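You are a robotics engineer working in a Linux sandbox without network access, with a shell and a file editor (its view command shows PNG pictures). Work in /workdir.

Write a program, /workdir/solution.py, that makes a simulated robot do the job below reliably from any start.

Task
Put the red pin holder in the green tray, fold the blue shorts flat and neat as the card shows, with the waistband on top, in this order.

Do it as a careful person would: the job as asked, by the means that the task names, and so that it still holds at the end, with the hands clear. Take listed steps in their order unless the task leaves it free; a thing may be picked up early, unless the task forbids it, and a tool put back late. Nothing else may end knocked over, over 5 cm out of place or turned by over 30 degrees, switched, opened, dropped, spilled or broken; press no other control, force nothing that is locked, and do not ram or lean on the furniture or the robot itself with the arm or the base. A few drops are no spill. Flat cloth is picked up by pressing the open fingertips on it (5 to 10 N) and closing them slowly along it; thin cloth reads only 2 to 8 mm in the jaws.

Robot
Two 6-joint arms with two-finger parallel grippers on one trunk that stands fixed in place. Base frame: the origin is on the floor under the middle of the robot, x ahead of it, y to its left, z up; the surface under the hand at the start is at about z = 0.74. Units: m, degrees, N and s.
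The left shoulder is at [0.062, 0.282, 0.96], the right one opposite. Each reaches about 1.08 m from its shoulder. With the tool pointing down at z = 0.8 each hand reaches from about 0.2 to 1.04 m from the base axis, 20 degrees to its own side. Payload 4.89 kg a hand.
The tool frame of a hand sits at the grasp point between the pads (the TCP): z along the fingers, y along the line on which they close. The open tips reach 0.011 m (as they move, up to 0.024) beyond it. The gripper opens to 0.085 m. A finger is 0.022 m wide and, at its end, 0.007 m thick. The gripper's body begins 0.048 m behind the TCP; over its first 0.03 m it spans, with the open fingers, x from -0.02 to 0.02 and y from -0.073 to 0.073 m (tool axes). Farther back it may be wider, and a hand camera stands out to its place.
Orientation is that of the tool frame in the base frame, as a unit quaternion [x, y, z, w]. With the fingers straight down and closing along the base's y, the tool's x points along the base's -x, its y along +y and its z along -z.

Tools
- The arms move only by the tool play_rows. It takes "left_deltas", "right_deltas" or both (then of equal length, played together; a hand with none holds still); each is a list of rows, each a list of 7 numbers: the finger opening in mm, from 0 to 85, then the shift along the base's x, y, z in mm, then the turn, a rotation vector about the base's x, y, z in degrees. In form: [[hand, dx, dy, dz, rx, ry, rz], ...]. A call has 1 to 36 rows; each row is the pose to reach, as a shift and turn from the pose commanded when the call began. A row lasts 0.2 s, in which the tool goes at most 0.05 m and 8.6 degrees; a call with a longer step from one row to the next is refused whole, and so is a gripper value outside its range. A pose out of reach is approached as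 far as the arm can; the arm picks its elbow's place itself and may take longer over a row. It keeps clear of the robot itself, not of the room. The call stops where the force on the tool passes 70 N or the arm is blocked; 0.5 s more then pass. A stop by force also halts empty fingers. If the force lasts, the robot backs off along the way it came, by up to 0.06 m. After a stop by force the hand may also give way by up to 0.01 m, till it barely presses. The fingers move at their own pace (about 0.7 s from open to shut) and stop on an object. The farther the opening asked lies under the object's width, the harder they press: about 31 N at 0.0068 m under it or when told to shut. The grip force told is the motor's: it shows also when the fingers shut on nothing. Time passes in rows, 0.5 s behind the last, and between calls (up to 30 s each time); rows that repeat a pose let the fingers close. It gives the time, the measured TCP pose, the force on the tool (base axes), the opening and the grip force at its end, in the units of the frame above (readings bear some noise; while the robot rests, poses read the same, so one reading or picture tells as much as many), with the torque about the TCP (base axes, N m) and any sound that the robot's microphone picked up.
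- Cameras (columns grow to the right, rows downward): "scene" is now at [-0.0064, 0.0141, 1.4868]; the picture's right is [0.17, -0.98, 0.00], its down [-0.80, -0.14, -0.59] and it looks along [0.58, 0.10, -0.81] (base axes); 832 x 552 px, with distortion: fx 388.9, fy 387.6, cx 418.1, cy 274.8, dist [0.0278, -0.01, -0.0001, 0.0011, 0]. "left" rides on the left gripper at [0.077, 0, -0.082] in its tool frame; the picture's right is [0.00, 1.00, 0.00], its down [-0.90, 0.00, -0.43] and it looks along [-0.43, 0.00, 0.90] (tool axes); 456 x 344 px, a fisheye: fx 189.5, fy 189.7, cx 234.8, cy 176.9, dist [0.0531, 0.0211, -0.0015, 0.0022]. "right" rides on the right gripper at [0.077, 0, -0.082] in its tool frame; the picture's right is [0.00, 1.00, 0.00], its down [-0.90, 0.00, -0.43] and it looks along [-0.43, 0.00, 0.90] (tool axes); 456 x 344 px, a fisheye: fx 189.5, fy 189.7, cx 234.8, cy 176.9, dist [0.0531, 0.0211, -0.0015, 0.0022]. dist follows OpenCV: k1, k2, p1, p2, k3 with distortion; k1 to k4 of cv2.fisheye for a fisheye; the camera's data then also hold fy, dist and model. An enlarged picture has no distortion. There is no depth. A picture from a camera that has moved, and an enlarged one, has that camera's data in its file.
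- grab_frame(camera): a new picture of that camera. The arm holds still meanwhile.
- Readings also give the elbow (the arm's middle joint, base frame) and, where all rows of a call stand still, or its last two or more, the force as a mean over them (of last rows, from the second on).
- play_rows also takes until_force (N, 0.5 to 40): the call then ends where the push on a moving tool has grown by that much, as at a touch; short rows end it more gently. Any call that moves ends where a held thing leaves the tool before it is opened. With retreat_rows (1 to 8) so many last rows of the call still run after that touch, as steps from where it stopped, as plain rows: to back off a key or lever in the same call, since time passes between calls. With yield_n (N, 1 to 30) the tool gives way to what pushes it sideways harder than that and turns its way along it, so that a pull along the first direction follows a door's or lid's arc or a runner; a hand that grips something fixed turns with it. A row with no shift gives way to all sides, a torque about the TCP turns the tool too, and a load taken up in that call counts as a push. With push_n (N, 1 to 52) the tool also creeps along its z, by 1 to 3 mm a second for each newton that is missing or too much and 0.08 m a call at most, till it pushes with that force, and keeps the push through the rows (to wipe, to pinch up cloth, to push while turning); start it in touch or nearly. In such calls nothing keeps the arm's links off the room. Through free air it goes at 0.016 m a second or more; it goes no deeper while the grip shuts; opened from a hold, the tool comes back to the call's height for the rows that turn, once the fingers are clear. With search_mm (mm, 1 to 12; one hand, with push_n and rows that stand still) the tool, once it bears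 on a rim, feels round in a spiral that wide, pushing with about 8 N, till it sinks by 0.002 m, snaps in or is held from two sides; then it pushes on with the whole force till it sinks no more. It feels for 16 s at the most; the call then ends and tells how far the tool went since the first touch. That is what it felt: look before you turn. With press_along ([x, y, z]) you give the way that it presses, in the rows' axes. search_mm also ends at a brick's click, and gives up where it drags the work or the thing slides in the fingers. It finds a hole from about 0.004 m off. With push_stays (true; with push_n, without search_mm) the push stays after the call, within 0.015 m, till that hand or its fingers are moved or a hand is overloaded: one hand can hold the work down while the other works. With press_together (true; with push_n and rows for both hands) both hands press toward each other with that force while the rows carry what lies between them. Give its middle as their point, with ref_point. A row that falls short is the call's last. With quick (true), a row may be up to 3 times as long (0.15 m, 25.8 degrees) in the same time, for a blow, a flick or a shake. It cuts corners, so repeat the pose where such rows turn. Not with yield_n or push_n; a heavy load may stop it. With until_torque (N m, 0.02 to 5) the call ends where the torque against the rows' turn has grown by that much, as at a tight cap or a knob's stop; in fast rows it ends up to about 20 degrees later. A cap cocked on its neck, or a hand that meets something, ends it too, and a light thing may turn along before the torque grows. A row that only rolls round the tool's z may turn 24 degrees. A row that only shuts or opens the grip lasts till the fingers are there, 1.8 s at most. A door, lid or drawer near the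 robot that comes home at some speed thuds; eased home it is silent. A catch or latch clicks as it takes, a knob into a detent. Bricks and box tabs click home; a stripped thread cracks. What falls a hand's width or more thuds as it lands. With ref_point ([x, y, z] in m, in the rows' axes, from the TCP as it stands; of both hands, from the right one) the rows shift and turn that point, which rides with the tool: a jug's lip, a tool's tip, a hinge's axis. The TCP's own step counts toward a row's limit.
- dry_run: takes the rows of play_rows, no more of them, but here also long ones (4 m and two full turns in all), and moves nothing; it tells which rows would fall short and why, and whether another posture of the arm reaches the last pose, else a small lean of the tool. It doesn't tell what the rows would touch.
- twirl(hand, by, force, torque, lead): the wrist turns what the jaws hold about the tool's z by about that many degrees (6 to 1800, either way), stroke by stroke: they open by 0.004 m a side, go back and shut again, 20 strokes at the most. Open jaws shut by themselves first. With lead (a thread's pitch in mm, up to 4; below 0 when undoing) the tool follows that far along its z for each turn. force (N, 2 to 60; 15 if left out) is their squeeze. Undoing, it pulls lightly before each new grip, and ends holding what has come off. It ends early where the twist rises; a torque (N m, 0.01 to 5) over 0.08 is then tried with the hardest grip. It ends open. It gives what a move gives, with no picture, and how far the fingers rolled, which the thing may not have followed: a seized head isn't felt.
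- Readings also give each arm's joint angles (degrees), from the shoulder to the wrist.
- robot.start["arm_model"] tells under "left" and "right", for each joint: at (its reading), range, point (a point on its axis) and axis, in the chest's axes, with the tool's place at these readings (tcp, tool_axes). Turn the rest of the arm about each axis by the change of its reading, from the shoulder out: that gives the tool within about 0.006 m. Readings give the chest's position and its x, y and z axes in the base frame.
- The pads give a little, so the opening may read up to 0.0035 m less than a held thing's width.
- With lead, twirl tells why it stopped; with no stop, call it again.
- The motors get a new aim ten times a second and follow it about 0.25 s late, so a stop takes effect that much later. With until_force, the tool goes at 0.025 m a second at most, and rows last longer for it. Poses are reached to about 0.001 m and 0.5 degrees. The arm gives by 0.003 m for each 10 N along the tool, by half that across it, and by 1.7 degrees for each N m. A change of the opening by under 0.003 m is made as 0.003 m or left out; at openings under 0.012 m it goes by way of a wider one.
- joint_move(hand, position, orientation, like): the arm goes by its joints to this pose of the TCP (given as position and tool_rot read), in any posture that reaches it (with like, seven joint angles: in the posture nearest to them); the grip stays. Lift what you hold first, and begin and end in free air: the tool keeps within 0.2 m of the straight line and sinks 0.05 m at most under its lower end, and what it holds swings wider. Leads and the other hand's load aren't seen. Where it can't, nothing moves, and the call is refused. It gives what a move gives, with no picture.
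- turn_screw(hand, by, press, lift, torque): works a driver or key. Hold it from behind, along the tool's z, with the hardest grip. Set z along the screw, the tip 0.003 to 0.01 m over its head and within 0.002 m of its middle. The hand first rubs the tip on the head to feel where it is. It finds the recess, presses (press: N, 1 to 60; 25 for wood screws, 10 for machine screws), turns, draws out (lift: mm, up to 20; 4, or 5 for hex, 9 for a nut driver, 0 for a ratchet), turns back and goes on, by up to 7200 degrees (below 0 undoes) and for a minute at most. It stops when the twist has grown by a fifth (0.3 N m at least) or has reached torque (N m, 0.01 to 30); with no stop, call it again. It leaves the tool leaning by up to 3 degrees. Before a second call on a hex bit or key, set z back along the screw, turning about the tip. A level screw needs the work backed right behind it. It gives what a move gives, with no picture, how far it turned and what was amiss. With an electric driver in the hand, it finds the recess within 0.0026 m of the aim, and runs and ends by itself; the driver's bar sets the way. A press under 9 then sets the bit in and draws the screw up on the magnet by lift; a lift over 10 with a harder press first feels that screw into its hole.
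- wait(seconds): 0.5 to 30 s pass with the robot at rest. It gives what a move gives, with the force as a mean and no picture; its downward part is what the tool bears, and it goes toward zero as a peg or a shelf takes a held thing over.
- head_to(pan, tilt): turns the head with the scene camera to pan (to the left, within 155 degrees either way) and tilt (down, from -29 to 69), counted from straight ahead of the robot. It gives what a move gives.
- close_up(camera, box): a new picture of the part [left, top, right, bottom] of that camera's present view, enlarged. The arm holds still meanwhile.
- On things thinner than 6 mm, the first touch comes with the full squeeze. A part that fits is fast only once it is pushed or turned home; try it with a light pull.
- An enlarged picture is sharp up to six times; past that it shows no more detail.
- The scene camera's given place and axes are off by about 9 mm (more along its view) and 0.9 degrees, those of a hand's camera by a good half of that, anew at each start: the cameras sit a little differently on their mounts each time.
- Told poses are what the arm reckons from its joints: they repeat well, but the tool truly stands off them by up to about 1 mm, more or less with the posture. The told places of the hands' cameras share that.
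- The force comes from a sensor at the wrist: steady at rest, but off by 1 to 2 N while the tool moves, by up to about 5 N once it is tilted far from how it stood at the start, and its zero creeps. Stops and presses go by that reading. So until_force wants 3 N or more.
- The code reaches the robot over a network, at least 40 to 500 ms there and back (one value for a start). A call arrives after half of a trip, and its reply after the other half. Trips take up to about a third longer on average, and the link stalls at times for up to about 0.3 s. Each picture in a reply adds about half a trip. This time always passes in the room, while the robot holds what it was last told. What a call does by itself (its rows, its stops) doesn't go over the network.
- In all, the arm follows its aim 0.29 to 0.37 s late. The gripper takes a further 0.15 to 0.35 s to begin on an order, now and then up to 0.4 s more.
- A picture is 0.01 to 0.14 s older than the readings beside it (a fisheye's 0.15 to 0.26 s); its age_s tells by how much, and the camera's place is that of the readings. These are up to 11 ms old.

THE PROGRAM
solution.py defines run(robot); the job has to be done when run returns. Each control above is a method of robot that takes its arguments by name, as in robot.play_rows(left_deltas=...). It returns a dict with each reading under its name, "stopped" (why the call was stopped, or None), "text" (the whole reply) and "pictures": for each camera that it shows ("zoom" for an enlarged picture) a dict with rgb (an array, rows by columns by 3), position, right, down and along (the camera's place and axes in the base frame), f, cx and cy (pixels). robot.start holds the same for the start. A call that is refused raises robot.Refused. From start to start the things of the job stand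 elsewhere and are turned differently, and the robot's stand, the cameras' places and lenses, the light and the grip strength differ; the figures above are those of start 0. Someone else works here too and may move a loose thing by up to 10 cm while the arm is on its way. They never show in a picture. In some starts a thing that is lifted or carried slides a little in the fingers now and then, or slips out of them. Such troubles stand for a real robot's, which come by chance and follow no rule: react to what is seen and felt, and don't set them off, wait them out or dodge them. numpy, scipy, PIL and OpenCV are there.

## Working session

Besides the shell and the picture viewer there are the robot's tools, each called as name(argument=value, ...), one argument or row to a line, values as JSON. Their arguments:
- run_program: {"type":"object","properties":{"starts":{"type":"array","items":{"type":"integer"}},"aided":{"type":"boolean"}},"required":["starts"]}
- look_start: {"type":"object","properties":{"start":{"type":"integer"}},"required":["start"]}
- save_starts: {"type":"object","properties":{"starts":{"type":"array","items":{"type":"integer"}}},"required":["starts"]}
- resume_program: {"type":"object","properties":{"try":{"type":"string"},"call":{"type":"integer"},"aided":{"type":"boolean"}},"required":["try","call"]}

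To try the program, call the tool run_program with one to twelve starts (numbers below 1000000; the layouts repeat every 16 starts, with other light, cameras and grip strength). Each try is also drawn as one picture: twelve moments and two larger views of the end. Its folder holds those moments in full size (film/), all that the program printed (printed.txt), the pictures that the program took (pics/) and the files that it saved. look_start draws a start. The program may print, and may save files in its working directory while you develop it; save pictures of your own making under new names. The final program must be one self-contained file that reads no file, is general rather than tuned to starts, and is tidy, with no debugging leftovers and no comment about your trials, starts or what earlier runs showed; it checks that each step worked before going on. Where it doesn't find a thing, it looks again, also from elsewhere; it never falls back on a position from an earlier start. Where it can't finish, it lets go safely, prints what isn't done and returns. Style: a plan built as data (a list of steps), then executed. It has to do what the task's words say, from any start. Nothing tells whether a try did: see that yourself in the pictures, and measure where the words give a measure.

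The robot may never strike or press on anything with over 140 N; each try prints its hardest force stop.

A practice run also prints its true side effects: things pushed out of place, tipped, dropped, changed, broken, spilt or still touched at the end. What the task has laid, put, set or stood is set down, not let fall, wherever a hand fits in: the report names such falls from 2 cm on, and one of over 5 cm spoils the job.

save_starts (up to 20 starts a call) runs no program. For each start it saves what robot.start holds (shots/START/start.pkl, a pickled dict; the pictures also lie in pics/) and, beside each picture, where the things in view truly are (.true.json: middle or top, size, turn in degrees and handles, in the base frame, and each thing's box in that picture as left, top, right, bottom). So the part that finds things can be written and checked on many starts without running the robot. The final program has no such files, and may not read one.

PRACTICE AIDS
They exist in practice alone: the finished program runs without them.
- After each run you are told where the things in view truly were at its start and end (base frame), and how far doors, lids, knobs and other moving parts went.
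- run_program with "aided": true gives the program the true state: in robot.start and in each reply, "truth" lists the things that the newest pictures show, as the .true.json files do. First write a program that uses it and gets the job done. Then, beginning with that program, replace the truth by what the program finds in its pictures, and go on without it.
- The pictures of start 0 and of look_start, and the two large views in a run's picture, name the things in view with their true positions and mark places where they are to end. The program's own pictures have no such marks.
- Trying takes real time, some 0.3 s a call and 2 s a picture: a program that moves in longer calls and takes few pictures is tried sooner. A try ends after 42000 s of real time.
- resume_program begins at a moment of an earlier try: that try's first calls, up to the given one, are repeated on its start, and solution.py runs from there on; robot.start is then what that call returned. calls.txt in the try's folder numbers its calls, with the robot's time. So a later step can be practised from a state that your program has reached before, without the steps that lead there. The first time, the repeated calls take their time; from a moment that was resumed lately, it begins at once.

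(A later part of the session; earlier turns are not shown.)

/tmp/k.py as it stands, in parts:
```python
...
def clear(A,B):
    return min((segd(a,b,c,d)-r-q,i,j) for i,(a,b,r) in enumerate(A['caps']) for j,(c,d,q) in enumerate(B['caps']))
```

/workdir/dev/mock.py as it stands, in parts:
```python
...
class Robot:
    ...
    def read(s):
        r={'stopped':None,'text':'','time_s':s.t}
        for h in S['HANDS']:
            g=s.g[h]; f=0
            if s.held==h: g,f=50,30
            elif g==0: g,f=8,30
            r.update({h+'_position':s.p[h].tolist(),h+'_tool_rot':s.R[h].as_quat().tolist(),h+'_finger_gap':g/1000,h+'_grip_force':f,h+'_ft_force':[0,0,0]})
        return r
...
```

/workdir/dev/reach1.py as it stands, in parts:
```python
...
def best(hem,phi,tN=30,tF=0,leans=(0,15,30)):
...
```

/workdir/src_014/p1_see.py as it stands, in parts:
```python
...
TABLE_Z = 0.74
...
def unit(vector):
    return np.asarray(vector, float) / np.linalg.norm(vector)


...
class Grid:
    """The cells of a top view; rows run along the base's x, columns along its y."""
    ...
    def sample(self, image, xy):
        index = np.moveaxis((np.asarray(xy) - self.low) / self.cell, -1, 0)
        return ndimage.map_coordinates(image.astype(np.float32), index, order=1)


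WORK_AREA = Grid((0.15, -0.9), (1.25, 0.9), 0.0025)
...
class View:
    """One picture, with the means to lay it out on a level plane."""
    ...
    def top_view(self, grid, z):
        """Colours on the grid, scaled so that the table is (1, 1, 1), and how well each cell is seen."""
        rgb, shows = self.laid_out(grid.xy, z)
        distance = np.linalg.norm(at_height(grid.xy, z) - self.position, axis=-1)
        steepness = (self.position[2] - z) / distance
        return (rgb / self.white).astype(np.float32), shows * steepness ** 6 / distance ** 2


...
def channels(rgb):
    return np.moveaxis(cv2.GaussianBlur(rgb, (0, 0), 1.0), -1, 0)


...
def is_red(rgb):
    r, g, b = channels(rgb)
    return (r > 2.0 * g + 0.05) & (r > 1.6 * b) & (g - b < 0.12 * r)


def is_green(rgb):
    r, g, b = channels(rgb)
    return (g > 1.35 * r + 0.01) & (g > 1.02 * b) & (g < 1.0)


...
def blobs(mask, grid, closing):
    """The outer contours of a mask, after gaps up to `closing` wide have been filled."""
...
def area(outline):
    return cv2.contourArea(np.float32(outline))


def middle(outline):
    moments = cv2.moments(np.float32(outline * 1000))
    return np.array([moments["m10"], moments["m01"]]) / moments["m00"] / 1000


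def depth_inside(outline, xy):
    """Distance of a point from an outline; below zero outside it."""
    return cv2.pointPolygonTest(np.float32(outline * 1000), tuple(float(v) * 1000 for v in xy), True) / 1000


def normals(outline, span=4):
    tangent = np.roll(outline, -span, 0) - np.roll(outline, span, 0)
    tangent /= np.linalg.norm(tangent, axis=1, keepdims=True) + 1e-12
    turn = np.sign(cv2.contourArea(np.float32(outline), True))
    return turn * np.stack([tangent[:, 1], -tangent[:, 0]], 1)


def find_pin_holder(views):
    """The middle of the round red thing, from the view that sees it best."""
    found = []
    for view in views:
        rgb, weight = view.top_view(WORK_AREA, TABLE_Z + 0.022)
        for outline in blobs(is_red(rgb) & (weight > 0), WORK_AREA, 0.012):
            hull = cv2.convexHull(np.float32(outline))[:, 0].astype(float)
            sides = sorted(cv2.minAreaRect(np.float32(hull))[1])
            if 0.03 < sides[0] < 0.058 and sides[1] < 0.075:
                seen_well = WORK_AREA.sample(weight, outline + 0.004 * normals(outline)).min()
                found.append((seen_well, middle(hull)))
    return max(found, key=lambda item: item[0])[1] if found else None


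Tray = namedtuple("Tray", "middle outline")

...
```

View /workdir/v/a.png

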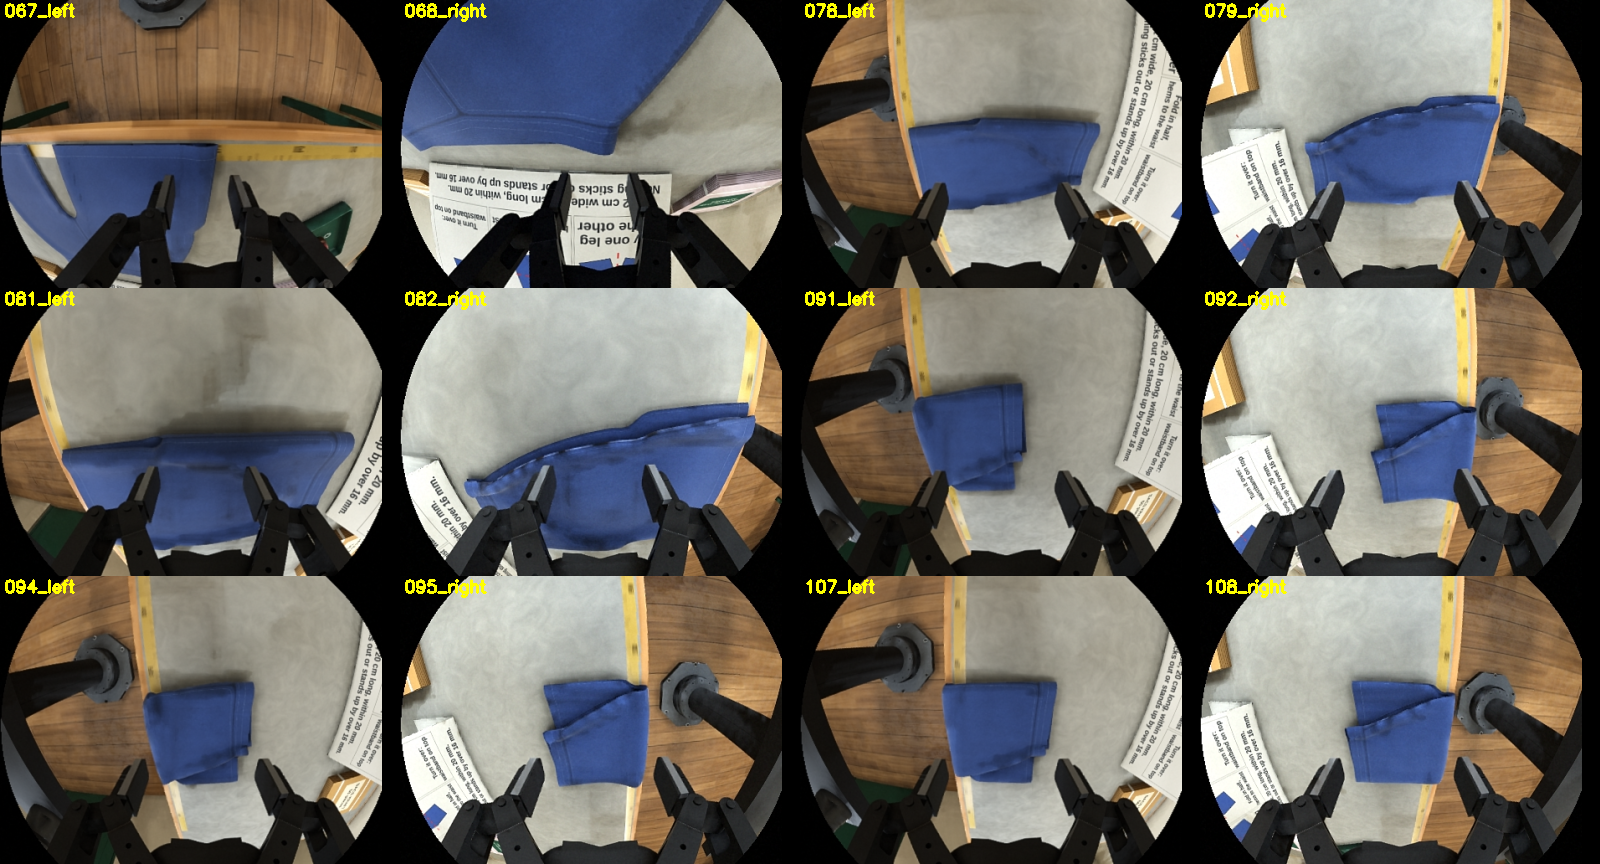

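```bash
cd /workdir && cat dev/cam.py | head -30; cat > dev/t_pin.py <<'E'
import sys,json,glob,cv2,numpy as np
exec(open('/workdir/src/p1_see.py').read())
def load(f):
    p=json.load(open(f[:-4]+'.json')); p['rgb']=cv2.imread(f)[...,::-1].copy(); cam=f[:-4].split('_')[-1]
    p.setdefault('model','opencv')
    return View(cam,p,np.zeros(6))
if __name__=='__main__':
    L=[('017_start329/pics/027_right',(.711,-.394)),('017_start329/pics/042_left',(.914,-.108)),('017_start329/pics/043_right',(.914,-.108)),('017_start329/pics/041_scene',(.914,-.108)),('017_start361/pics/045_left',(.62,.25)),('017_start361/pics/028_left',(.62,.25)),('017_start361/pics/035_left',(.62,.25)),('018_start407/pics/012_right',(.914,-.33))]
    out=[]
    for f,c in L:
        v=load('/workdir/runs/'+f+'.png'); g=Grid(np.array(c)-.06,np.array(c)+.06,.0005)
        rgb,w=v.top_view(g,.762); im=np.clip(rgb*170,0,255).astype(np.uint8)[::-1,::-1,::-1].copy()
        for y in range(20,240,20): print(f[-9:],y,' '.join('%.2f/%.2f/%.2f'%tuple(rgb[::-1,::-1][y,x]) for x in (100,120,140))) if 60<y<200 and f[-9:] in('027_right','/045_left','/042_left') else 0
        out.append(im)
    cv2.imwrite('/workdir/v/a.png',np.vstack([np.hstack(out[:4]),np.hstack(out[4:])]))
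E
python3 dev/t_pin.py; grep state runs/017_start361/log.txt
```

```text
import numpy as np, cv2, json, glob
def load(path):
    path=path.replace('.png','')
    d=json.load(open(path+'.json'))
    for k in ('position','right','down','along','dist'):
        if k in d: d[k]=np.array(d[k],float)
    d['rgb']=cv2.imread(path+'.png')[:,:,::-1].copy()
    return d
def project(pic, pts):
    d=np.asarray(pts,float)-pic['position']
    x,y,z=d@pic['right'],d@pic['down'],d@pic['along']
    k=pic.get('dist')
    if pic.get('model')=='fisheye':
        r=np.hypot(x,y)+1e-12; t=np.arctan2(r,z); t2=t*t
        s=t*(1+t2*(k[0]+t2*(k[1]+t2*(k[2]+t2*k[3]))))/r
        u,v=x*s,y*s
    else:
        z=np.maximum(z,1e-3); u,v=x/z,y/z
        if k is not None:
            r2=np.minimum(u*u+v*v,3); s=1+r2*(k[0]+r2*(k[1]+r2*k[4]))
            u,v=u*s+2*k[2]*u*v+k[3]*(r2+2*u*u), v*s+k[2]*(r2+2*v*v)+2*k[3]*u*v
    return np.stack([pic['f']*u+pic['cx'],pic.get('fy',pic['f'])*v+pic['cy']],-1)
def ortho(pic,c,half=0.35,res=0.001,z=0.745,grid=False):
    n=int(round(2*half/res))
    xs=c[0]+half-(np.arange(n)+.5)*res; ys=c[1]+half-(np.arange(n)+.5)*res
    X,Y=np.meshgrid(xs,ys,indexing='ij')
    uv=project(pic,np.stack([X,Y,np.full_like(X,z)],-1)).astype(np.float32)
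    im=cv2.remap(pic['rgb'],uv[...,0],uv[...,1],cv2.INTER_LINEAR)[:,:,::-1].copy()
    if grid:
        ov=im.copy()
027_right 80 0.75/0.19/0.20 0.74/0.19/0.23 0.82/0.25/0.29
027_right 100 0.83/0.22/0.29 0.85/0.21/0.25 0.93/0.23/0.29
027_right 120 0.90/0.21/0.25 0.92/0.18/0.23 0.95/0.27/0.33
027_right 140 0.72/0.18/0.21 0.87/0.24/0.29 0.76/0.51/0.54
027_right 160 0.27/0.18/0.12 0.33/0.21/0.15 0.66/0.65/0.63
027_right 180 0.80/0.78/0.78 0.86/0.85/0.85 0.89/0.88/0.88
/042_left 80 0.74/0.44/0.44 0.71/0.28/0.23 0.70/0.28/0.22
/042_left 100 0.51/0.27/0.20 0.49/0.29/0.22 0.50/0.32/0.26
/042_left 120 0.31/0.17/0.14 0.28/0.17/0.13 0.30/0.18/0.16
/042_left 140 0.22/0.12/0.11 0.24/0.14/0.12 0.25/0.14/0.13
/042_left 160 0.24/0.15/0.14 0.28/0.18/0.16 0.32/0.26/0.25
/042_left 180 0.42/0.43/0.58 0.54/0.54/0.68 0.69/0.71/0.84
/045_left 80 0.24/0.16/0.11 0.24/0.45/0.38 0.25/0.46/0.38
/045_left 100 0.25/0.15/0.11 0.15/0.10/0.08 0.23/0.39/0.34
/045_left 120 0.19/0.13/0.10 0.14/0.10/0.06 0.12/0.17/0.15
/045_left 140 0.17/0.12/0.08 0.16/0.10/0.06 0.12/0.13/0.09
/045_left 160 0.22/0.14/0.11 0.16/0.12/0.08 0.06/0.10/0.07
/045_left 180 0.19/0.14/0.09 0.10/0.08/0.06 0.07/0.14/0.11
    state: hem [ 0.531 -0.047] -3.6 edge 0.44999999999999996 pin [ 0.80852064 -0.38373089] true [0.812, -0.385, 0.758] tray [0.61992651 0.30345589] true [0.618, 0.301, 0.752]
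    state: hem [ 0.531 -0.047] -3.6 edge 0.44999999999999996 pin [0.61901975 0.27006262] true [0.62, 0.275, 0.769] tray [0.6210295  0.30161765] true [0.618, 0.301, 0.752]
    state: hem [ 0.453 -0.067] 0.6 edge 0.44999999999999996 pin [0.61901975 0.27006262] true [0.62, 0.275, 0.769] tray [0.6210295  0.30161765] true [0.618, 0.301, 0.752]
```

View /workdir/v/a.png

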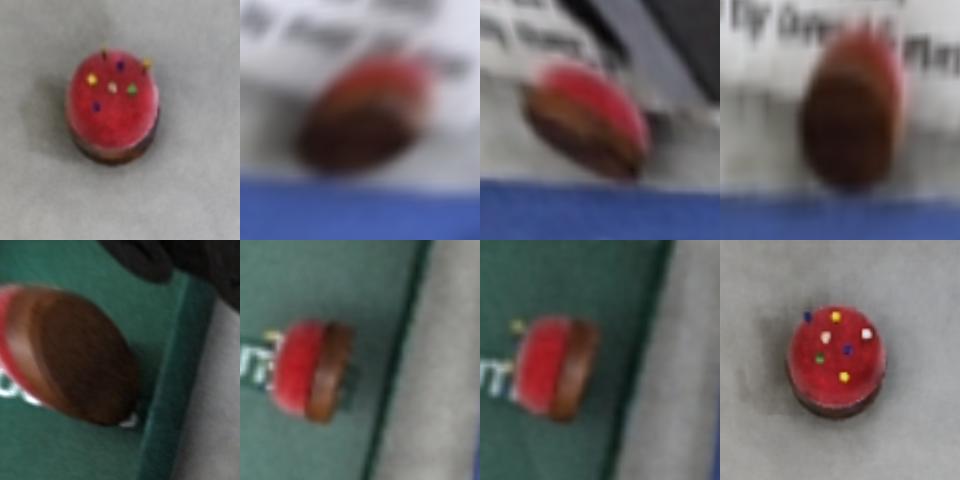

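```bash
cd /workdir && cat > dev/t_pin2.py <<'E'
import sys,json,glob,cv2,re,numpy as np
from multiprocessing import Pool
exec(open('/workdir/dev/t_pin.py').read().split("if __name__")[0])
def is_brown(rgb):
    r, g, b = channels(rgb)
    return (r > 1.3 * g) & (r > 1.6 * b) & (r < 0.8) & (r>0.08)
def cands(view):
    rgb, weight = view.top_view(WORK_AREA, TABLE_Z + 0.022)
    red = is_red(rgb) & (weight > 0); both = red | is_brown(rgb) & (weight > 0)
    out=[]
    for outline in blobs(red, WORK_AREA, 0.012):
        if max(cv2.minAreaRect(np.float32(outline))[1])>.075: continue
        near = np.linalg.norm(WORK_AREA.xy - outline.mean(0), axis=-1) < 0.045
        cells=WORK_AREA.xy[both&near]
        hull = cv2.convexHull(np.float32(cells))[:, 0].astype(float)
        sides = sorted(cv2.minAreaRect(np.float32(hull))[1])
        rs = sorted(cv2.minAreaRect(np.float32(outline))[1])
        if (red&near).sum()<5 or area(hull)<1e-5: continue
        m=WORK_AREA.xy[red&near].mean(0)-cells.mean(0)
        away=(middle(hull)-view.position[:2])/(view.position[2]-TABLE_Z-.022)
        out.append(dict(mid=middle(hull).tolist(),sides=sides,rs=rs,m=m.tolist(),away=away.tolist(),share=1-(red&near).sum()/len(cells),w=float(WORK_AREA.sample(weight, outline + 0.004 * normals(outline)).min())))
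    return out
def one(f):
    try: return f,cands(load(f))
    except Exception as e: return f,str(e)
if __name__=='__main__':
    fs=[]
    for d in sorted(glob.glob('/workdir/runs/01[4-8]_*')):
        P=[f for f in sorted(glob.glob(d+'/pics/*.png')) if 'zoom' not in f and int(f.split('/')[-1][:3])<(65 if '017' in d else 36)]
        fs+=P
    with Pool(8) as p: R=dict(p.map(one,fs,8))
    json.dump(R,open('/workdir/v/pin.json','w')); print(len(R))
E
nproc; time OMP_NUM_THREADS=1 python3 dev/t_pin2.py
```

```text
2
1042
real	0m36.667s
user	0m55.852s
sys	0m10.883s
```

```bash
cd /workdir && cat > dev/t_pin3.py <<'E'
import json,numpy as np
R=json.load(open('/workdir/v/pin.json'))
rows=[]
for f,cs in R.items():
    if isinstance(cs,str): print(f,cs); continue
    ok=[c for c in cs if .03<c['sides'][0]<.06 and c['sides'][1]<.075]
    old=[c for c in cs if .03<c['rs'][0]<.058 and c['rs'][1]<.075]
    if len(ok)>1: print('multi',f[-32:],[(np.round(c['mid'],2).tolist(),round(c['share'],2)) for c in ok])
    for c in ok: rows.append((f,c,c in old))
    for c in old:
        if c not in ok and c['w']>3: print('lost',f[-32:],np.round(c['sides'],3),round(c['w'],1))
import collections
for cam in ('scene','hand'):
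  for lo,hi in ((0,.5),(.5,2),(2,5),(5,100)):
    A=[(f,c) for f,c,o in rows if ('scene' in f)==(cam=='scene') and lo<=c['w']<hi and not('start329' in f or 'start361' in f)]
    if not A: continue
    m=np.array([c['m'] for _,c in A]);a=np.array([c['away'] for _,c in A]); k=(m*a).sum()/(a*a).sum(); r=np.linalg.norm(m-k*a,axis=1)*1000
    print(cam,lo,hi,len(A),'k %.4f'%k,'res pct',np.percentile(r,[50,90,99,100]).round(1),'share',np.percentile([c['share'] for _,c in A],[50,90,100]).round(2), A[int(r.argmax())][0][-32:])
for f,c,o in rows:
    if 'start329' in f or 'start361' in f: print(f[-28:],np.round(c['mid'],3),'m',np.round(np.array(c['m'])*1000,1),'away',np.round(c['away'],2),'share %.2f w %.1f'%(c['share'],c['w']),np.round(c['sides'],3),o)
print([ (f[-30:],np.round(c['mid'],2).tolist()) for f,c,o in rows if not o][:40])
E
python3 dev/t_pin3.py
```

```text
lost s/016_start223/pics/033_left.png [0.061 0.065] 3.5
scene 0 0.5 306 k 0.0039 res pct [1.2 2.4 5.5 8.7] share [0.29 0.37 0.76] /015_start166/pics/033_scene.png
scene 0.5 2 2 k 0.0078 res pct [0.6 0.6 0.6 0.6] share [0.22 0.24 0.24] /017_start368/pics/030_scene.png
hand 0 0.5 81 k 0.0038 res pct [1.1 2.3 4.7 6.1] share [0.27 0.32 0.57] /017_start352/pics/029_right.png
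hand 0.5 2 23 k 0.0036 res pct [0.8 1.6 2.1 2.2] share [0.19 0.25 0.27] /015_start161/pics/005_right.png
hand 2 5 67 k 0.0032 res pct [0.9 1.4 2.2 2.6] share [0.19 0.23 0.32] s/016_start245/pics/033_left.png
hand 5 100 170 k 0.0015 res pct [0.8 1.4 2.  2.7] share [0.16 0.2  0.25] /015_start197/pics/025_right.png
_start329/pics/000_right.png [ 0.806 -0.379] m [ 1.7 -0.6] away [0.63 0.05] share 0.20 w 1.3 [0.043 0.05 ] True
_start329/pics/000_scene.png [ 0.808 -0.386] m [ 5.3 -3.1] away [ 1.11 -0.54] share 0.28 w 0.0 [0.044 0.057] True
_start329/pics/003_scene.png [ 0.812 -0.387] m [ 3.4 -2.8] away [ 1.11 -0.54] share 0.30 w 0.0 [0.045 0.066] True
7_start329/pics/004_left.png [ 0.81  -0.367] m [ 0.5 -4.4] away [ 0.41 -1.44] share 0.21 w 0.0 [0.037 0.059] True
_start329/pics/005_right.png [ 0.81  -0.375] m [ 1.1 -1.6] away [ 0.41 -0.2 ] share 0.19 w 2.5 [0.043 0.047] True
_start329/pics/012_right.png [ 0.812 -0.378] m [ 2.1 -1.2] away [0.64 0.03] share 0.16 w 5.3 [0.04  0.052] True
_start329/pics/013_scene.png [ 0.81  -0.385] m [ 4.7 -3.3] away [ 1.11 -0.54] share 0.29 w 0.0 [0.042 0.06 ] True
_start329/pics/022_scene.png [ 0.719 -0.397] m [ 4.7 -3.2] away [ 0.98 -0.55] share 0.29 w 0.1 [0.043 0.063] True
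7_start329/pics/023_left.png [ 0.718 -0.376] m [ 0.3 -5.3] away [ 0.21 -1.62] share 0.23 w 0.0 [0.038 0.06 ] True
_start329/pics/024_right.png [ 0.719 -0.387] m [ 0.7 -1.8] away [ 0.21 -0.08] share 0.14 w 5.0 [0.042 0.043] True
_start329/pics/027_right.png [ 0.717 -0.389] m [ 1.8 -1. ] away [0.62 0.03] share 0.21 w 5.7 [0.04  0.053] True
_start329/pics/028_scene.png [ 0.719 -0.397] m [ 3.9 -3.2] away [ 0.98 -0.55] share 0.29 w 0.1 [0.041 0.064] True
_start361/pics/000_scene.png [ 0.756 -0.372] m [ 5.3 -2.8] away [ 1.03 -0.51] share 0.27 w 0.1 [0.044 0.066] True
_start361/pics/003_scene.png [ 0.757 -0.372] m [ 3.3 -2.1] away [ 1.03 -0.51] share 0.34 w 0.1 [0.044 0.067] True
7_start361/pics/004_left.png [ 0.8   -0.361] m [ 1.  -5.4] away [ 0.43 -1.42] share 0.30 w 0.0 [0.041 0.071] True
_start361/pics/005_right.png [ 0.81  -0.378] m [ 0.4 -1.5] away [ 0.46 -0.2 ] share 0.21 w 2.2 [0.045 0.045] True
_start361/pics/012_right.png [ 0.811 -0.382] m [2.  0.4] away [0.62 0.01] share 0.15 w 5.5 [0.042 0.05 ] True
_start361/pics/013_scene.png [ 0.757 -0.372] m [ 4.  -2.3] away [ 1.03 -0.51] share 0.31 w 0.1 [0.044 0.067] True
_start361/pics/027_scene.png [0.589 0.275] m [2.9 9.3] away [0.8  0.37] share 0.64 w 0.2 [0.036 0.058] False
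7_start361/pics/028_left.png [0.616 0.274] m [1.2 5.8] away [-0.06  0.08] share 0.44 w 6.2 [0.03  0.045] False
_start361/pics/034_scene.png [0.59  0.273] m [ 3.2 11.6] away [0.81 0.37] share 0.72 w 0.2 [0.042 0.058] False
7_start361/pics/035_left.png [0.616 0.271] m [1.4 5.7] away [ 0.24 -0.08] share 0.47 w 4.7 [0.034 0.047] False
_start361/pics/041_scene.png [0.596 0.285] m [ 3.9 14.3] away [0.83 0.44] share 0.74 w 0.1 [0.045 0.058] False
7_start361/pics/042_left.png [0.614 0.268] m [0.3 3.1] away [-0.16 -0.48] share 0.38 w 2.4 [0.046 0.047] True
[('14_start148/pics/008_right.png', [0.73, -0.26]), ('14_start148/pics/021_scene.png', [0.78, 0.38]), ('14_start153/pics/020_scene.png', [0.64, 0.31]), ('15_start166/pics/033_scene.png', [0.66, 0.36]), ('15_start170/pics/035_scene.png', [0.87, 0.38]), ('15_start175/pics/005_right.png', [0.87, -0.36]), ('15_start175/pics/034_scene.png', [0.73, 0.5]), ('015_start191/pics/004_left.png', [0.87, -0.35]), ('15_start207/pics/005_right.png', [0.86, -0.35]), ('016_start167/pics/004_left.png', [0.9, -0.33]), ('16_start174/pics/034_scene.png', [0.85, 0.44]), ('16_start202/pics/000_right.png', [0.91, -0.27]), ('16_start245/pics/000_scene.png', [0.89, -0.47]), ('17_start352/pics/029_right.png', [0.51, 0.4]), ('17_start361/pics/027_scene.png', [0.59, 0.27]), ('017_start361/pics/028_left.png', [0.62, 0.27]), ('17_start361/pics/034_scene.png', [0.59, 0.27]), ('017_start361/pics/035_left.png', [0.62, 0.27]), ('17_start361/pics/041_scene.png', [0.6, 0.28]), ('18_start401/pics/000_right.png', [0.8, -0.38]), ('18_start406/pics/034_scene.png', [0.66, 0.34]), ('018_start407/pics/005_left.png', [0.91, -0.31]), ('018_start409/pics/000_left.png', [0.8, -0.36]), ('18_start409/pics/020_scene.png', [0.61, 0.33])]
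```

```bash
cd /workdir && cp -r src src_018 && python3 - <<'E'
import re
p='src/p1_see.py'; s=open(p).read()
s=s.replace('''def is_green(rgb):''','''def is_brown(rgb):
    r, g, b = channels(rgb)
    return (r > 1.3 * g) & (r > 1.6 * b) & (r > 0.08) & (r < 0.8)


def is_green(rgb):''')
s=s.replace('''def middle(outline):''','''def hull(outline):
    return cv2.convexHull(np.float32(outline))[:, 0].astype(float)


def middle(outline):''')
a=s.index('def find_pin_holder(views):'); b=s.index('Tray = namedtuple')
s=s[:a]+'''# `top` is the way that the cushion points if the holder lies on its side, and None while it stands.
PinHolder = namedtuple("PinHolder", "middle top")


def pin_holder_sized(outline):
    short, long = sorted(cv2.minAreaRect(np.float32(outline))[1])
    return 0.028 < short < 0.058 and long < 0.075


def find_pin_holder(views):
    """The small red cushion on its brown foot, from the view that sees it best."""
    found = []
    for view in views:
        rgb, weight = view.top_view(WORK_AREA, TABLE_Z + 0.022)
        red = is_red(rgb) & (weight > 0)
        wholes = blobs(red | is_brown(rgb) & (weight > 0), WORK_AREA, 0.012)
        for outline in (outline for outline in blobs(red, WORK_AREA, 0.012) if area(outline) > 1e-4):
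            cushion = middle(hull(outline))
            whole = hull(max(wholes, key=lambda blob: depth_inside(blob, cushion)))
            if pin_holder_sized(outline) or pin_holder_sized(whole):
                seen_well = WORK_AREA.sample(weight, outline + 0.004 * normals(outline)).min()
                top = cushion - middle(whole)
                parallax = 0.003 * (cushion - view.position[:2]) / (view.position[2] - TABLE_Z)
                lying = seen_well > 2 and pin_holder_sized(whole) and np.linalg.norm(top - parallax) > 0.004
                found.append((seen_well, PinHolder(middle(whole), unit(top)) if lying else PinHolder(cushion, None)))
                DBG.append((seen_well, top, parallax, pin_holder_sized(whole), cushion))
    return max(found, key=lambda item: item[0])[1] if found else None


'''+s[b:]
s=s.replace('''    hull = cv2.convexHull(np.float32(outline))[:, 0].astype(float)
    crotch = max(outline[::3], key=lambda point: depth_inside(hull, point))''','''    around = hull(outline)
    crotch = max(outline[::3], key=lambda point: depth_inside(around, point))''')
open(p,'w').write(s)
E
cat > dev/t_pin2.py <<'E'
import sys,json,glob,cv2,re,numpy as np,pickle
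from multiprocessing import Pool
exec(open('/workdir/dev/t_pin.py').read().split("if __name__")[0])
DBG=[]
def one(f):
    DBG.clear(); r=find_pin_holder([load(f)]); return f,(None if r is None else tuple(r),list(DBG))
if __name__=='__main__':
    fs=[]
    for d in sorted(glob.glob('/workdir/runs/01[1-8]_*')):
        fs+=[f for f in sorted(glob.glob(d+'/pics/*.png')) if 'zoom' not in f and int(f.split('/')[-1][:3])<(70 if '017' in d else 50)]
    with Pool(2) as p: R=dict(p.map(one,fs,8))
    pickle.dump(R,open('/workdir/v/pin.pkl','wb')); print(len(R))
E
cat > dev/t_pin3.py <<'E'
import pickle,numpy as np
R=pickle.load(open('/workdir/v/pin.pkl','rb'))
A=[]
for f,(r,D) in R.items():
    tip='start329' in f or 'start361' in f
    if len(D)>1: print('multi',f[-32:],[(d[4].round(2).tolist(),round(float(d[0]),2)) for d in D])
    for d in D:
        if tip and int(f.split('/')[-1][:3])>26: print(f[-30:],d[4].round(3),'w %.1f'%d[0],(d[1]*1000).round(1),(d[2]*1000).round(1),d[3],r[1])
        elif d[0]>2: A.append((np.linalg.norm(d[1]-d[2])*1000,f[-32:],d[0],d[3],d[1],d[2]))
A.sort(key=lambda a:-a[0]); print(len(A),np.percentile([a[0] for a in A],[50,90,99]))
for a in A[:8]: print(a)
m=np.array([a[4] for a in A]);p=np.array([a[5] for a in A]); print('k',.003*(m*p).sum()/(p*p).sum())
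E
time OMP_NUM_THREADS=1 python3 dev/t_pin2.py; python3 dev/t_pin3.py
```

```text
1932
17_start329/pics/027_right.png [ 0.719 -0.389] w 5.7 [ 1.8 -0.9] [1.7 0.1] True None
17_start329/pics/028_scene.png [ 0.722 -0.4  ] w 0.1 [ 3.3 -2.8] [ 2.9 -1.6] True None
17_start361/pics/027_scene.png [0.592 0.282] w 0.2 [2.4 7.6] [2.3 1.1] True None
017_start361/pics/028_left.png [0.617 0.279] w 6.2 [1.2 5.7] [-0.2  0.3] True [0.19931769 0.97993493]
17_start361/pics/034_scene.png [0.593 0.282] w 0.2 [2.6 9.8] [2.4 1.1] True None
017_start361/pics/035_left.png [0.618 0.277] w 4.7 [1.5 5.4] [ 0.7 -0.2] True [0.26364892 0.9646187 ]
17_start361/pics/041_scene.png [0.599 0.297] w 0.1 [ 3.2 12.1] [2.4 1.3] True None
017_start361/pics/042_left.png [0.615 0.271] w 2.4 [0.7 3.2] [-0.4 -1.3] True [0.20823597 0.97807862]
374 [0.88886348 1.31017477 1.91903241]
(np.float64(2.7283952513457037), '/015_start197/pics/025_right.png', np.float32(10.382078), True, array([-0.00148587, -0.00037987]), array([1.21350048e-03, 1.70676856e-05]))
(np.float64(2.2901084196871726), 's/015_start197/pics/029_left.png', np.float32(10.6189), True, array([-0.00081499, -0.00081143]), array([0.00079585, 0.00081639]))
(np.float64(2.1299797107790623), '/018_start412/pics/008_right.png', np.float32(2.0588405), True, array([ 0.00351144, -0.00206228]), array([ 0.00170912, -0.00092717]))
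(np.float64(2.0521798255654327), 's/015_start197/pics/036_left.png', np.float32(5.954655), True, array([-0.00020114, -0.00028588]), array([0.00121071, 0.00120346]))
(np.float64(1.8697861022385818), 's/011_start35/pics/022_right.png', np.float32(10.331383), True, array([-0.00038091,  0.00085604]), array([ 0.00116747, -0.00019213]))
(np.float64(1.836371922676426), 's/016_start223/pics/033_left.png', np.float32(3.48841), False, array([ 5.41730513e-05, -6.93812299e-04]), array([ 0.00188195, -0.00051633]))
(np.float64(1.706001945136913), '/017_start329/pics/024_right.png', np.float32(4.977029), True, array([ 0.0005197, -0.0019311]), array([ 0.00060448, -0.00022721]))
(np.float64(1.684646202988736), '/014_start158/pics/005_right.png', np.float32(3.971109), True, array([-0.00010578, -0.00142153]), array([ 9.29776335e-04, -9.27471040e-05]))
k 0.002308002278357073
real	1m14.155s
user	1m35.162s
sys	0m19.615s
```

```bash
cd /workdir && python3 - <<'E'
p='src/p1_see.py'; s=open(p).read()
a=s.index('def pin_holder_sized'); b=s.index('Tray = namedtuple')
s=s[:a]+'''def pin_holder_sized(outline, slant):
    """Whether an outline has the holder's size; a slanting view draws it out."""
    short, long = sorted(cv2.minAreaRect(np.float32(outline))[1])
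    return 0.028 < short < 0.06 and long < 0.04 + 0.035 * np.hypot(1, np.linalg.norm(slant))


def find_pin_holder(views):
    """The small red cushion on its brown foot, from the view that sees it best."""
    found = []
    for view in views:
        rgb, weight = view.top_view(WORK_AREA, TABLE_Z + 0.022)
        red = is_red(rgb) & (weight > 0)
        wholes = blobs(red | is_brown(rgb) & (weight > 0), WORK_AREA, 0.012)
        for outline in (outline for outline in blobs(red, WORK_AREA, 0.012) if area(outline) > 1e-4):
            cushion = middle(hull(outline))
            whole = hull(max(wholes, key=lambda blob: depth_inside(blob, cushion)))
            slant = (cushion - view.position[:2]) / (view.position[2] - TABLE_Z)
            seen_well = WORK_AREA.sample(weight, outline + 0.004 * normals(outline)).min()
            top = cushion - middle(whole)
            if pin_holder_sized(whole, slant) and seen_well > 2 and np.linalg.norm(top - 0.0025 * slant) > 0.004:
                found.append((seen_well, PinHolder(middle(whole), unit(top))))
            elif pin_holder_sized(outline, slant) or pin_holder_sized(whole, slant):
                found.append((seen_well, PinHolder(cushion, None)))
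            else: continue
            DBG.append((seen_well, top, 0.0025*slant, pin_holder_sized(whole, slant), cushion))
    return max(found, key=lambda item: item[0])[1] if found else None


'''+s[b:]
open(p,'w').write(s)
E
sed -i "s/for f in sorted(glob.glob(d+'\/pics\/\*.png')) if 'zoom' not in f and int(f.split('\/')\[-1\]\[:3\])<(70 if '017' in d else 50)/for f in sorted(glob.glob(d+'\/pics\/*.png')) if 'zoom' not in f/" dev/t_pin2.py
time OMP_NUM_THREADS=1 python3 dev/t_pin2.py; python3 dev/t_pin3.py
python3 - <<'E'
import pickle,numpy as np,json,re,glob
R=pickle.load(open('/workdir/v/pin.pkl','rb'))
# false positives: finds far from any place where the holder has been in that run
import collections
by=collections.defaultdict(list)
for f,(r,D) in R.items():
    for d in D: by[f.split('/')[3]].append((f.split('/')[-1],d[4],d[0]))
for run,L in by.items():
    P=np.array([l[1] for l in L])
    for n,p,w in L:
        if (np.linalg.norm(P-p,axis=1)<.04).sum()<2 : print('lonely',run,n,p.round(2),round(float(w),2))
E
```

```text
2540
17_start329/pics/027_right.png [ 0.719 -0.389] w 5.7 [ 1.8 -0.9] [1.4 0.1] True None
17_start329/pics/028_scene.png [ 0.722 -0.4  ] w 0.1 [ 3.3 -2.8] [ 2.4 -1.3] True None
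17_start361/pics/027_scene.png [0.592 0.282] w 0.2 [2.4 7.6] [1.9 0.9] True None
017_start361/pics/028_left.png [0.617 0.279] w 6.2 [1.2 5.7] [-0.1  0.2] True [0.19931769 0.97993493]
17_start361/pics/034_scene.png [0.593 0.282] w 0.2 [2.6 9.8] [2.  0.9] True None
017_start361/pics/035_left.png [0.618 0.277] w 4.7 [1.5 5.4] [ 0.6 -0.1] True [0.26364892 0.9646187 ]
17_start361/pics/041_scene.png [0.599 0.297] w 0.1 [ 3.2 12.1] [2.  1.1] True None
017_start361/pics/042_left.png [0.615 0.271] w 2.4 [0.7 3.2] [-0.4 -1.1] True [0.20823597 0.97807862]
401 [0.83928727 1.29728185 1.74183487]
(np.float64(2.528023190981567), '/015_start197/pics/025_right.png', np.float32(10.382078), np.True_, array([-0.00148587, -0.00037987]), array([1.01125040e-03, 1.42230713e-05]))
(np.float64(2.453455192028229), '/018_start412/pics/008_right.png', np.float32(2.0588405), np.True_, array([ 0.00351144, -0.00206228]), array([ 0.00142427, -0.00077264]))
(np.float64(2.1000946811179593), 's/015_start197/pics/029_left.png', np.float32(10.6189), np.True_, array([-0.00081499, -0.00081143]), array([0.0006632 , 0.00068033]))
(np.float64(1.7678118846049578), 's/015_start197/pics/036_left.png', np.float32(5.954655), np.True_, array([-0.00020114, -0.00028588]), array([0.00100893, 0.00100288]))
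(np.float64(1.7418348657275686), '/017_start329/pics/024_right.png', np.float32(4.977029), np.True_, array([ 0.0005197, -0.0019311]), array([ 0.00050373, -0.00018934]))
(np.float64(1.7263586971319553), 's/011_start37/pics/005_right.png', np.float32(2.180348), np.True_, array([ 0.00223117, -0.00183389]), array([ 0.00105617, -0.00056911]))
(np.float64(1.7154351185914454), 's/018_start401/pics/056_left.png', np.float32(2.2534163), np.True_, array([-0.00031949,  0.00106801]), array([0.00136945, 0.00076771]))
(np.float64(1.6927203495103016), 's/011_start35/pics/022_right.png', np.float32(10.331383), np.True_, array([-0.00038091,  0.00085604]), array([ 0.00097289, -0.00016011]))
k 0.0028095197100002677
lonely 011_start42 033_scene.png [0.87 0.4 ] 0.03
lonely 014_start159 035_scene.png [0.73 0.53] 0.04
lonely 016_start167 035_scene.png [0.8  0.47] 0.04
lonely 016_start183 034_scene.png [0.82 0.44] 0.04
lonely 016_start202 035_scene.png [0.87 0.38] 0.03
lonely 016_start218 034_scene.png [0.86 0.39] 0.03
lonely 016_start229 034_scene.png [0.87 0.27] 0.04
lonely 016_start261 034_scene.png [0.9  0.28] 0.03
lonely 018_start403 035_scene.png [0.79 0.33] 0.05
lonely 018_start407 049_scene.png [0.83 0.45] 0.03
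real	1m20.530s
user	1m59.537s
sys	0m25.706s
```

```bash
cd /workdir && cat > /tmp/d.py <<'E'
exec(open('/workdir/dev/t_pin.py').read().split("if __name__")[0])
out=[]
for n in ('041_scene','042_left','043_right','048_scene','055_scene','056_left','057_right','062_scene'):
    view=load('/workdir/runs/017_start329/pics/%s.png'%n)
    rgb, weight = view.top_view(WORK_AREA, TABLE_Z + 0.022)
    red = is_red(rgb) & (weight > 0); br=is_brown(rgb)&(weight>0)
    i,j=np.round((np.array([.914,-.108])-WORK_AREA.low)/.0025).astype(int); sl=np.s_[i-30:i+30,j-30:j+30]
    print(n,red[sl].sum(),br[sl].sum(),weight[i,j],[np.round(cv2.minAreaRect(np.float32(o))[1],3) for o in blobs(red|br,WORK_AREA,.012) if np.linalg.norm(o.mean(0)-[.914,-.108])<.06])
    im=np.clip(rgb[sl]*170,0,255).astype(np.uint8)[...,::-1].copy(); m=im.copy(); m[br[sl]]=(0,200,200); m[red[sl]]=(0,0,255)
    out.append(cv2.resize(np.vstack([im[::-1,::-1],m[::-1,::-1]]),None,fx=3,fy=3,interpolation=0))
cv2.imwrite('/workdir/v/a.png',np.hstack(out))
E
python3 /tmp/d.py
```

```text
041_scene 8 409 0.041602953377781644 [array([0.043, 0.07 ])]
042_left 0 0 0.0 []
043_right 0 0 0.0 []
048_scene 9 376 0.04140998415859231 [array([0.041, 0.067])]
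055_scene 2 403 0.040459154833309426 [array([0.043, 0.067])]
056_left 0 151 0.0 [array([0.065, 0.015])]
057_right 47 146 0.28522543541913264 [array([0.025, 0.06 ])]
062_scene 9 386 0.038706574865101324 [array([0.041, 0.068])]
```

View /workdir/v/a.png

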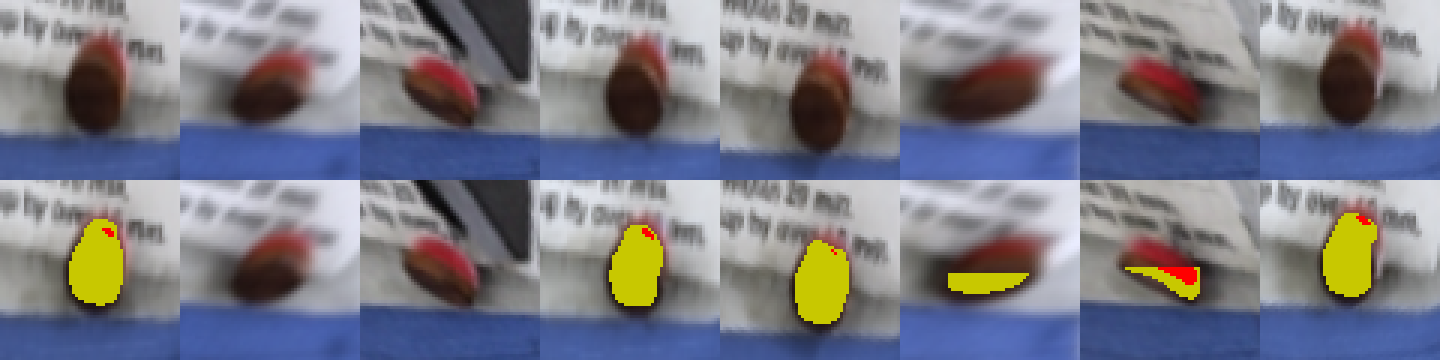

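```bash
cd /workdir && python3 - <<'E'
p='src/p1_see.py'; s=open(p).read()
a=s.index('def pin_holder_sized'); b=s.index('Tray = namedtuple')
s=s[:a]+'''def find_pin_holder(views):
    """The small red cushion on its brown foot, from the view that sees it best."""
    found = []
    for view in views:
        rgb, weight = view.top_view(WORK_AREA, TABLE_Z + 0.022)
        red, brown = is_red(rgb) & (weight > 0), is_brown(rgb) & (weight > 0)
        for outline in blobs(red, WORK_AREA, 0.012) + blobs(red | brown, WORK_AREA, 0.012):
            short, long = sorted(cv2.minAreaRect(np.float32(outline))[1])
            slant = (outline.mean(0) - view.position[:2]) / (view.position[2] - TABLE_Z)
            if not (0.028 < short < 0.06 and long < 0.04 + 0.035 * np.hypot(1, np.linalg.norm(slant))):
                continue
            centre = middle(hull(outline))
            cushion = WORK_AREA.xy[red & (np.linalg.norm(WORK_AREA.xy - centre, axis=-1) < 0.6 * long)]
            if len(cushion) > 3:
                seen_well = WORK_AREA.sample(weight, outline + 0.004 * normals(outline)).min()
                top = (cushion.min(0) + cushion.max(0)) / 2 - centre
                top = cushion.mean(0) - centre
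                lying = seen_well > 2 and np.linalg.norm(top - 0.0025 * slant) > 0.004
                found.append((seen_well * (1 + lying), PinHolder(centre, unit(top) if lying else None)))
                DBG.append((seen_well, top, 0.0025*slant, len(cushion), centre))
    return max(found, key=lambda item: item[0])[1] if found else None


'''+s[b:]
open(p,'w').write(s)
E
sed -i "s/    if len(D)>1: print/    if len(D)>1 and np.ptp([d[4] for d in D],axis=0).max()>.03: print/" dev/t_pin3.py
time OMP_NUM_THREADS=1 python3 dev/t_pin2.py; python3 dev/t_pin3.py
cat > dev/t_pin4.py <<'E'
import pickle,numpy as np,json,re,glob
R=pickle.load(open('/workdir/v/pin.pkl','rb'))
import collections
by=collections.defaultdict(list)
for f,(r,D) in R.items():
    if r: by[f.split('/')[3]].append((f.split('/')[-1],r[0],max(d[0] for d in D),D[0][3]))
for run,L in by.items():
    P=np.array([l[1] for l in L])
    for n,p,w,k in L:
        if (np.linalg.norm(P-p,axis=1)<.04).sum()<2 or k<40: print('lonely',run,n,p.round(2),round(float(w),2),k)
E
python3 dev/t_pin4.py
```

```text
2540
17_start329/pics/027_right.png [ 0.719 -0.389] w 5.7 [-0.4 -0.3] [1.4 0.1] 227 None
17_start329/pics/027_right.png [ 0.717 -0.389] w 5.4 [ 1.4 -1.2] [1.4 0.1] 227 None
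17_start329/pics/028_scene.png [ 0.722 -0.4  ] w 0.1 [-0.6  0.4] [ 2.4 -1.4] 244 None
17_start329/pics/028_scene.png [ 0.719 -0.397] w 0.1 [ 2.7 -2.3] [ 2.4 -1.3] 244 None
17_start329/pics/041_scene.png [ 0.918 -0.115] w 0.0 [27.  -9.4] [ 3.  -0.4] 8 None
17_start329/pics/048_scene.png [ 0.916 -0.114] w 0.0 [28.1 -9.2] [ 3.  -0.4] 9 None
17_start329/pics/062_scene.png [ 0.926 -0.109] w 0.0 [ 29.5 -10.8] [ 3.1 -0.5] 9 None
17_start361/pics/027_scene.png [0.589 0.275] w 0.2 [2.2 8.3] [1.9 0.9] 91 None
017_start361/pics/028_left.png [0.616 0.274] w 6.2 [1.3 5.9] [-0.1  0.2] 111 [0.20988424 0.97772624]
17_start361/pics/034_scene.png [0.59  0.273] w 0.2 [ 2.6 10.5] [2.  0.9] 91 None
017_start361/pics/035_left.png [0.616 0.271] w 4.6 [1.5 5.6] [ 0.6 -0.2] 120 [0.25768263 0.96622961]
17_start361/pics/041_scene.png [0.596 0.285] w 0.1 [ 3.2 13.3] [2.  1.1] 88 None
017_start361/pics/042_left.png [0.615 0.271] w 2.4 [-0.2 -0. ] [-0.4 -1.1] 183 [0.16425416 0.98641805]
017_start361/pics/042_left.png [0.614 0.268] w 2.2 [0.5 3.2] [-0.4 -1.1] 183 [0.16425416 0.98641805]
788 [1.41443141 2.14592081 4.05369465]
(np.float64(4.922758349255152), 's/014_start154/pics/047_left.png', np.float32(2.3817294), 388, array([-3.11710017e-03, -3.47098787e-06]), array([ 1.80516294e-03, -7.32970161e-05]))
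(np.float64(4.443585294379149), 's/015_start160/pics/019_left.png', np.float32(2.4618077), 414, array([-2.65064519e-03, -2.07841816e-05]), array([ 1.79271006e-03, -6.59992913e-05]))
(np.float64(4.408728059442793), 's/018_start400/pics/034_left.png', np.float32(2.3350697), 453, array([-0.00261376, -0.00018084]), array([ 0.00179424, -0.0001005 ]))
(np.float64(4.380260283937022), '/018_start408/pics/019_right.png', np.float32(2.1808932), 434, array([-0.0024867 ,  0.00070431]), array([1.84011485e-03, 2.21609400e-05]))
(np.float64(4.215662935448032), 's/018_start413/pics/019_left.png', np.float32(2.0159044), 391, array([-0.00232515,  0.00012297]), array([ 1.88580862e-03, -7.62251479e-05]))
(np.float64(4.212210351985519), 's/015_start197/pics/043_left.png', np.float32(5.589483), 286, array([-0.00221946, -0.00166427]), array([0.00102789, 0.00101854]))
(np.float64(4.15911101912275), 's/015_start197/pics/040_left.png', np.float32(5.665831), 287, array([-0.00220743, -0.00159158]), array([0.00104803, 0.00099689]))
(np.float64(4.0696562614508975), 's/015_start197/pics/036_left.png', np.float32(5.255953), 270, array([-0.00198958, -0.00173264]), array([0.00101771, 0.00100931]))
k -0.00047762322550393485
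lonely 011_start42 033_scene.png [0.87 0.4 ] 0.03 236
lonely 014_start159 035_scene.png [0.73 0.53] 0.04 208
lonely 016_start167 035_scene.png [0.8  0.47] 0.04 286
lonely 016_start183 034_scene.png [0.82 0.44] 0.04 288
lonely 016_start202 035_scene.png [0.87 0.38] 0.03 228
lonely 016_start218 034_scene.png [0.86 0.39] 0.03 236
lonely 016_start229 034_scene.png [0.87 0.27] 0.04 291
lonely 016_start261 034_scene.png [0.9  0.28] 0.03 300
lonely 017_start329 041_scene.png [ 0.92 -0.11] 0.03 8
lonely 017_start329 048_scene.png [ 0.92 -0.11] 0.03 9
lonely 017_start329 062_scene.png [ 0.93 -0.11] 0.03 9
lonely 018_start403 035_scene.png [0.8  0.33] 0.05 164
lonely 018_start407 049_scene.png [0.83 0.45] 0.03 271
real	1m19.055s
user	2m3.549s
sys	0m22.748s
```

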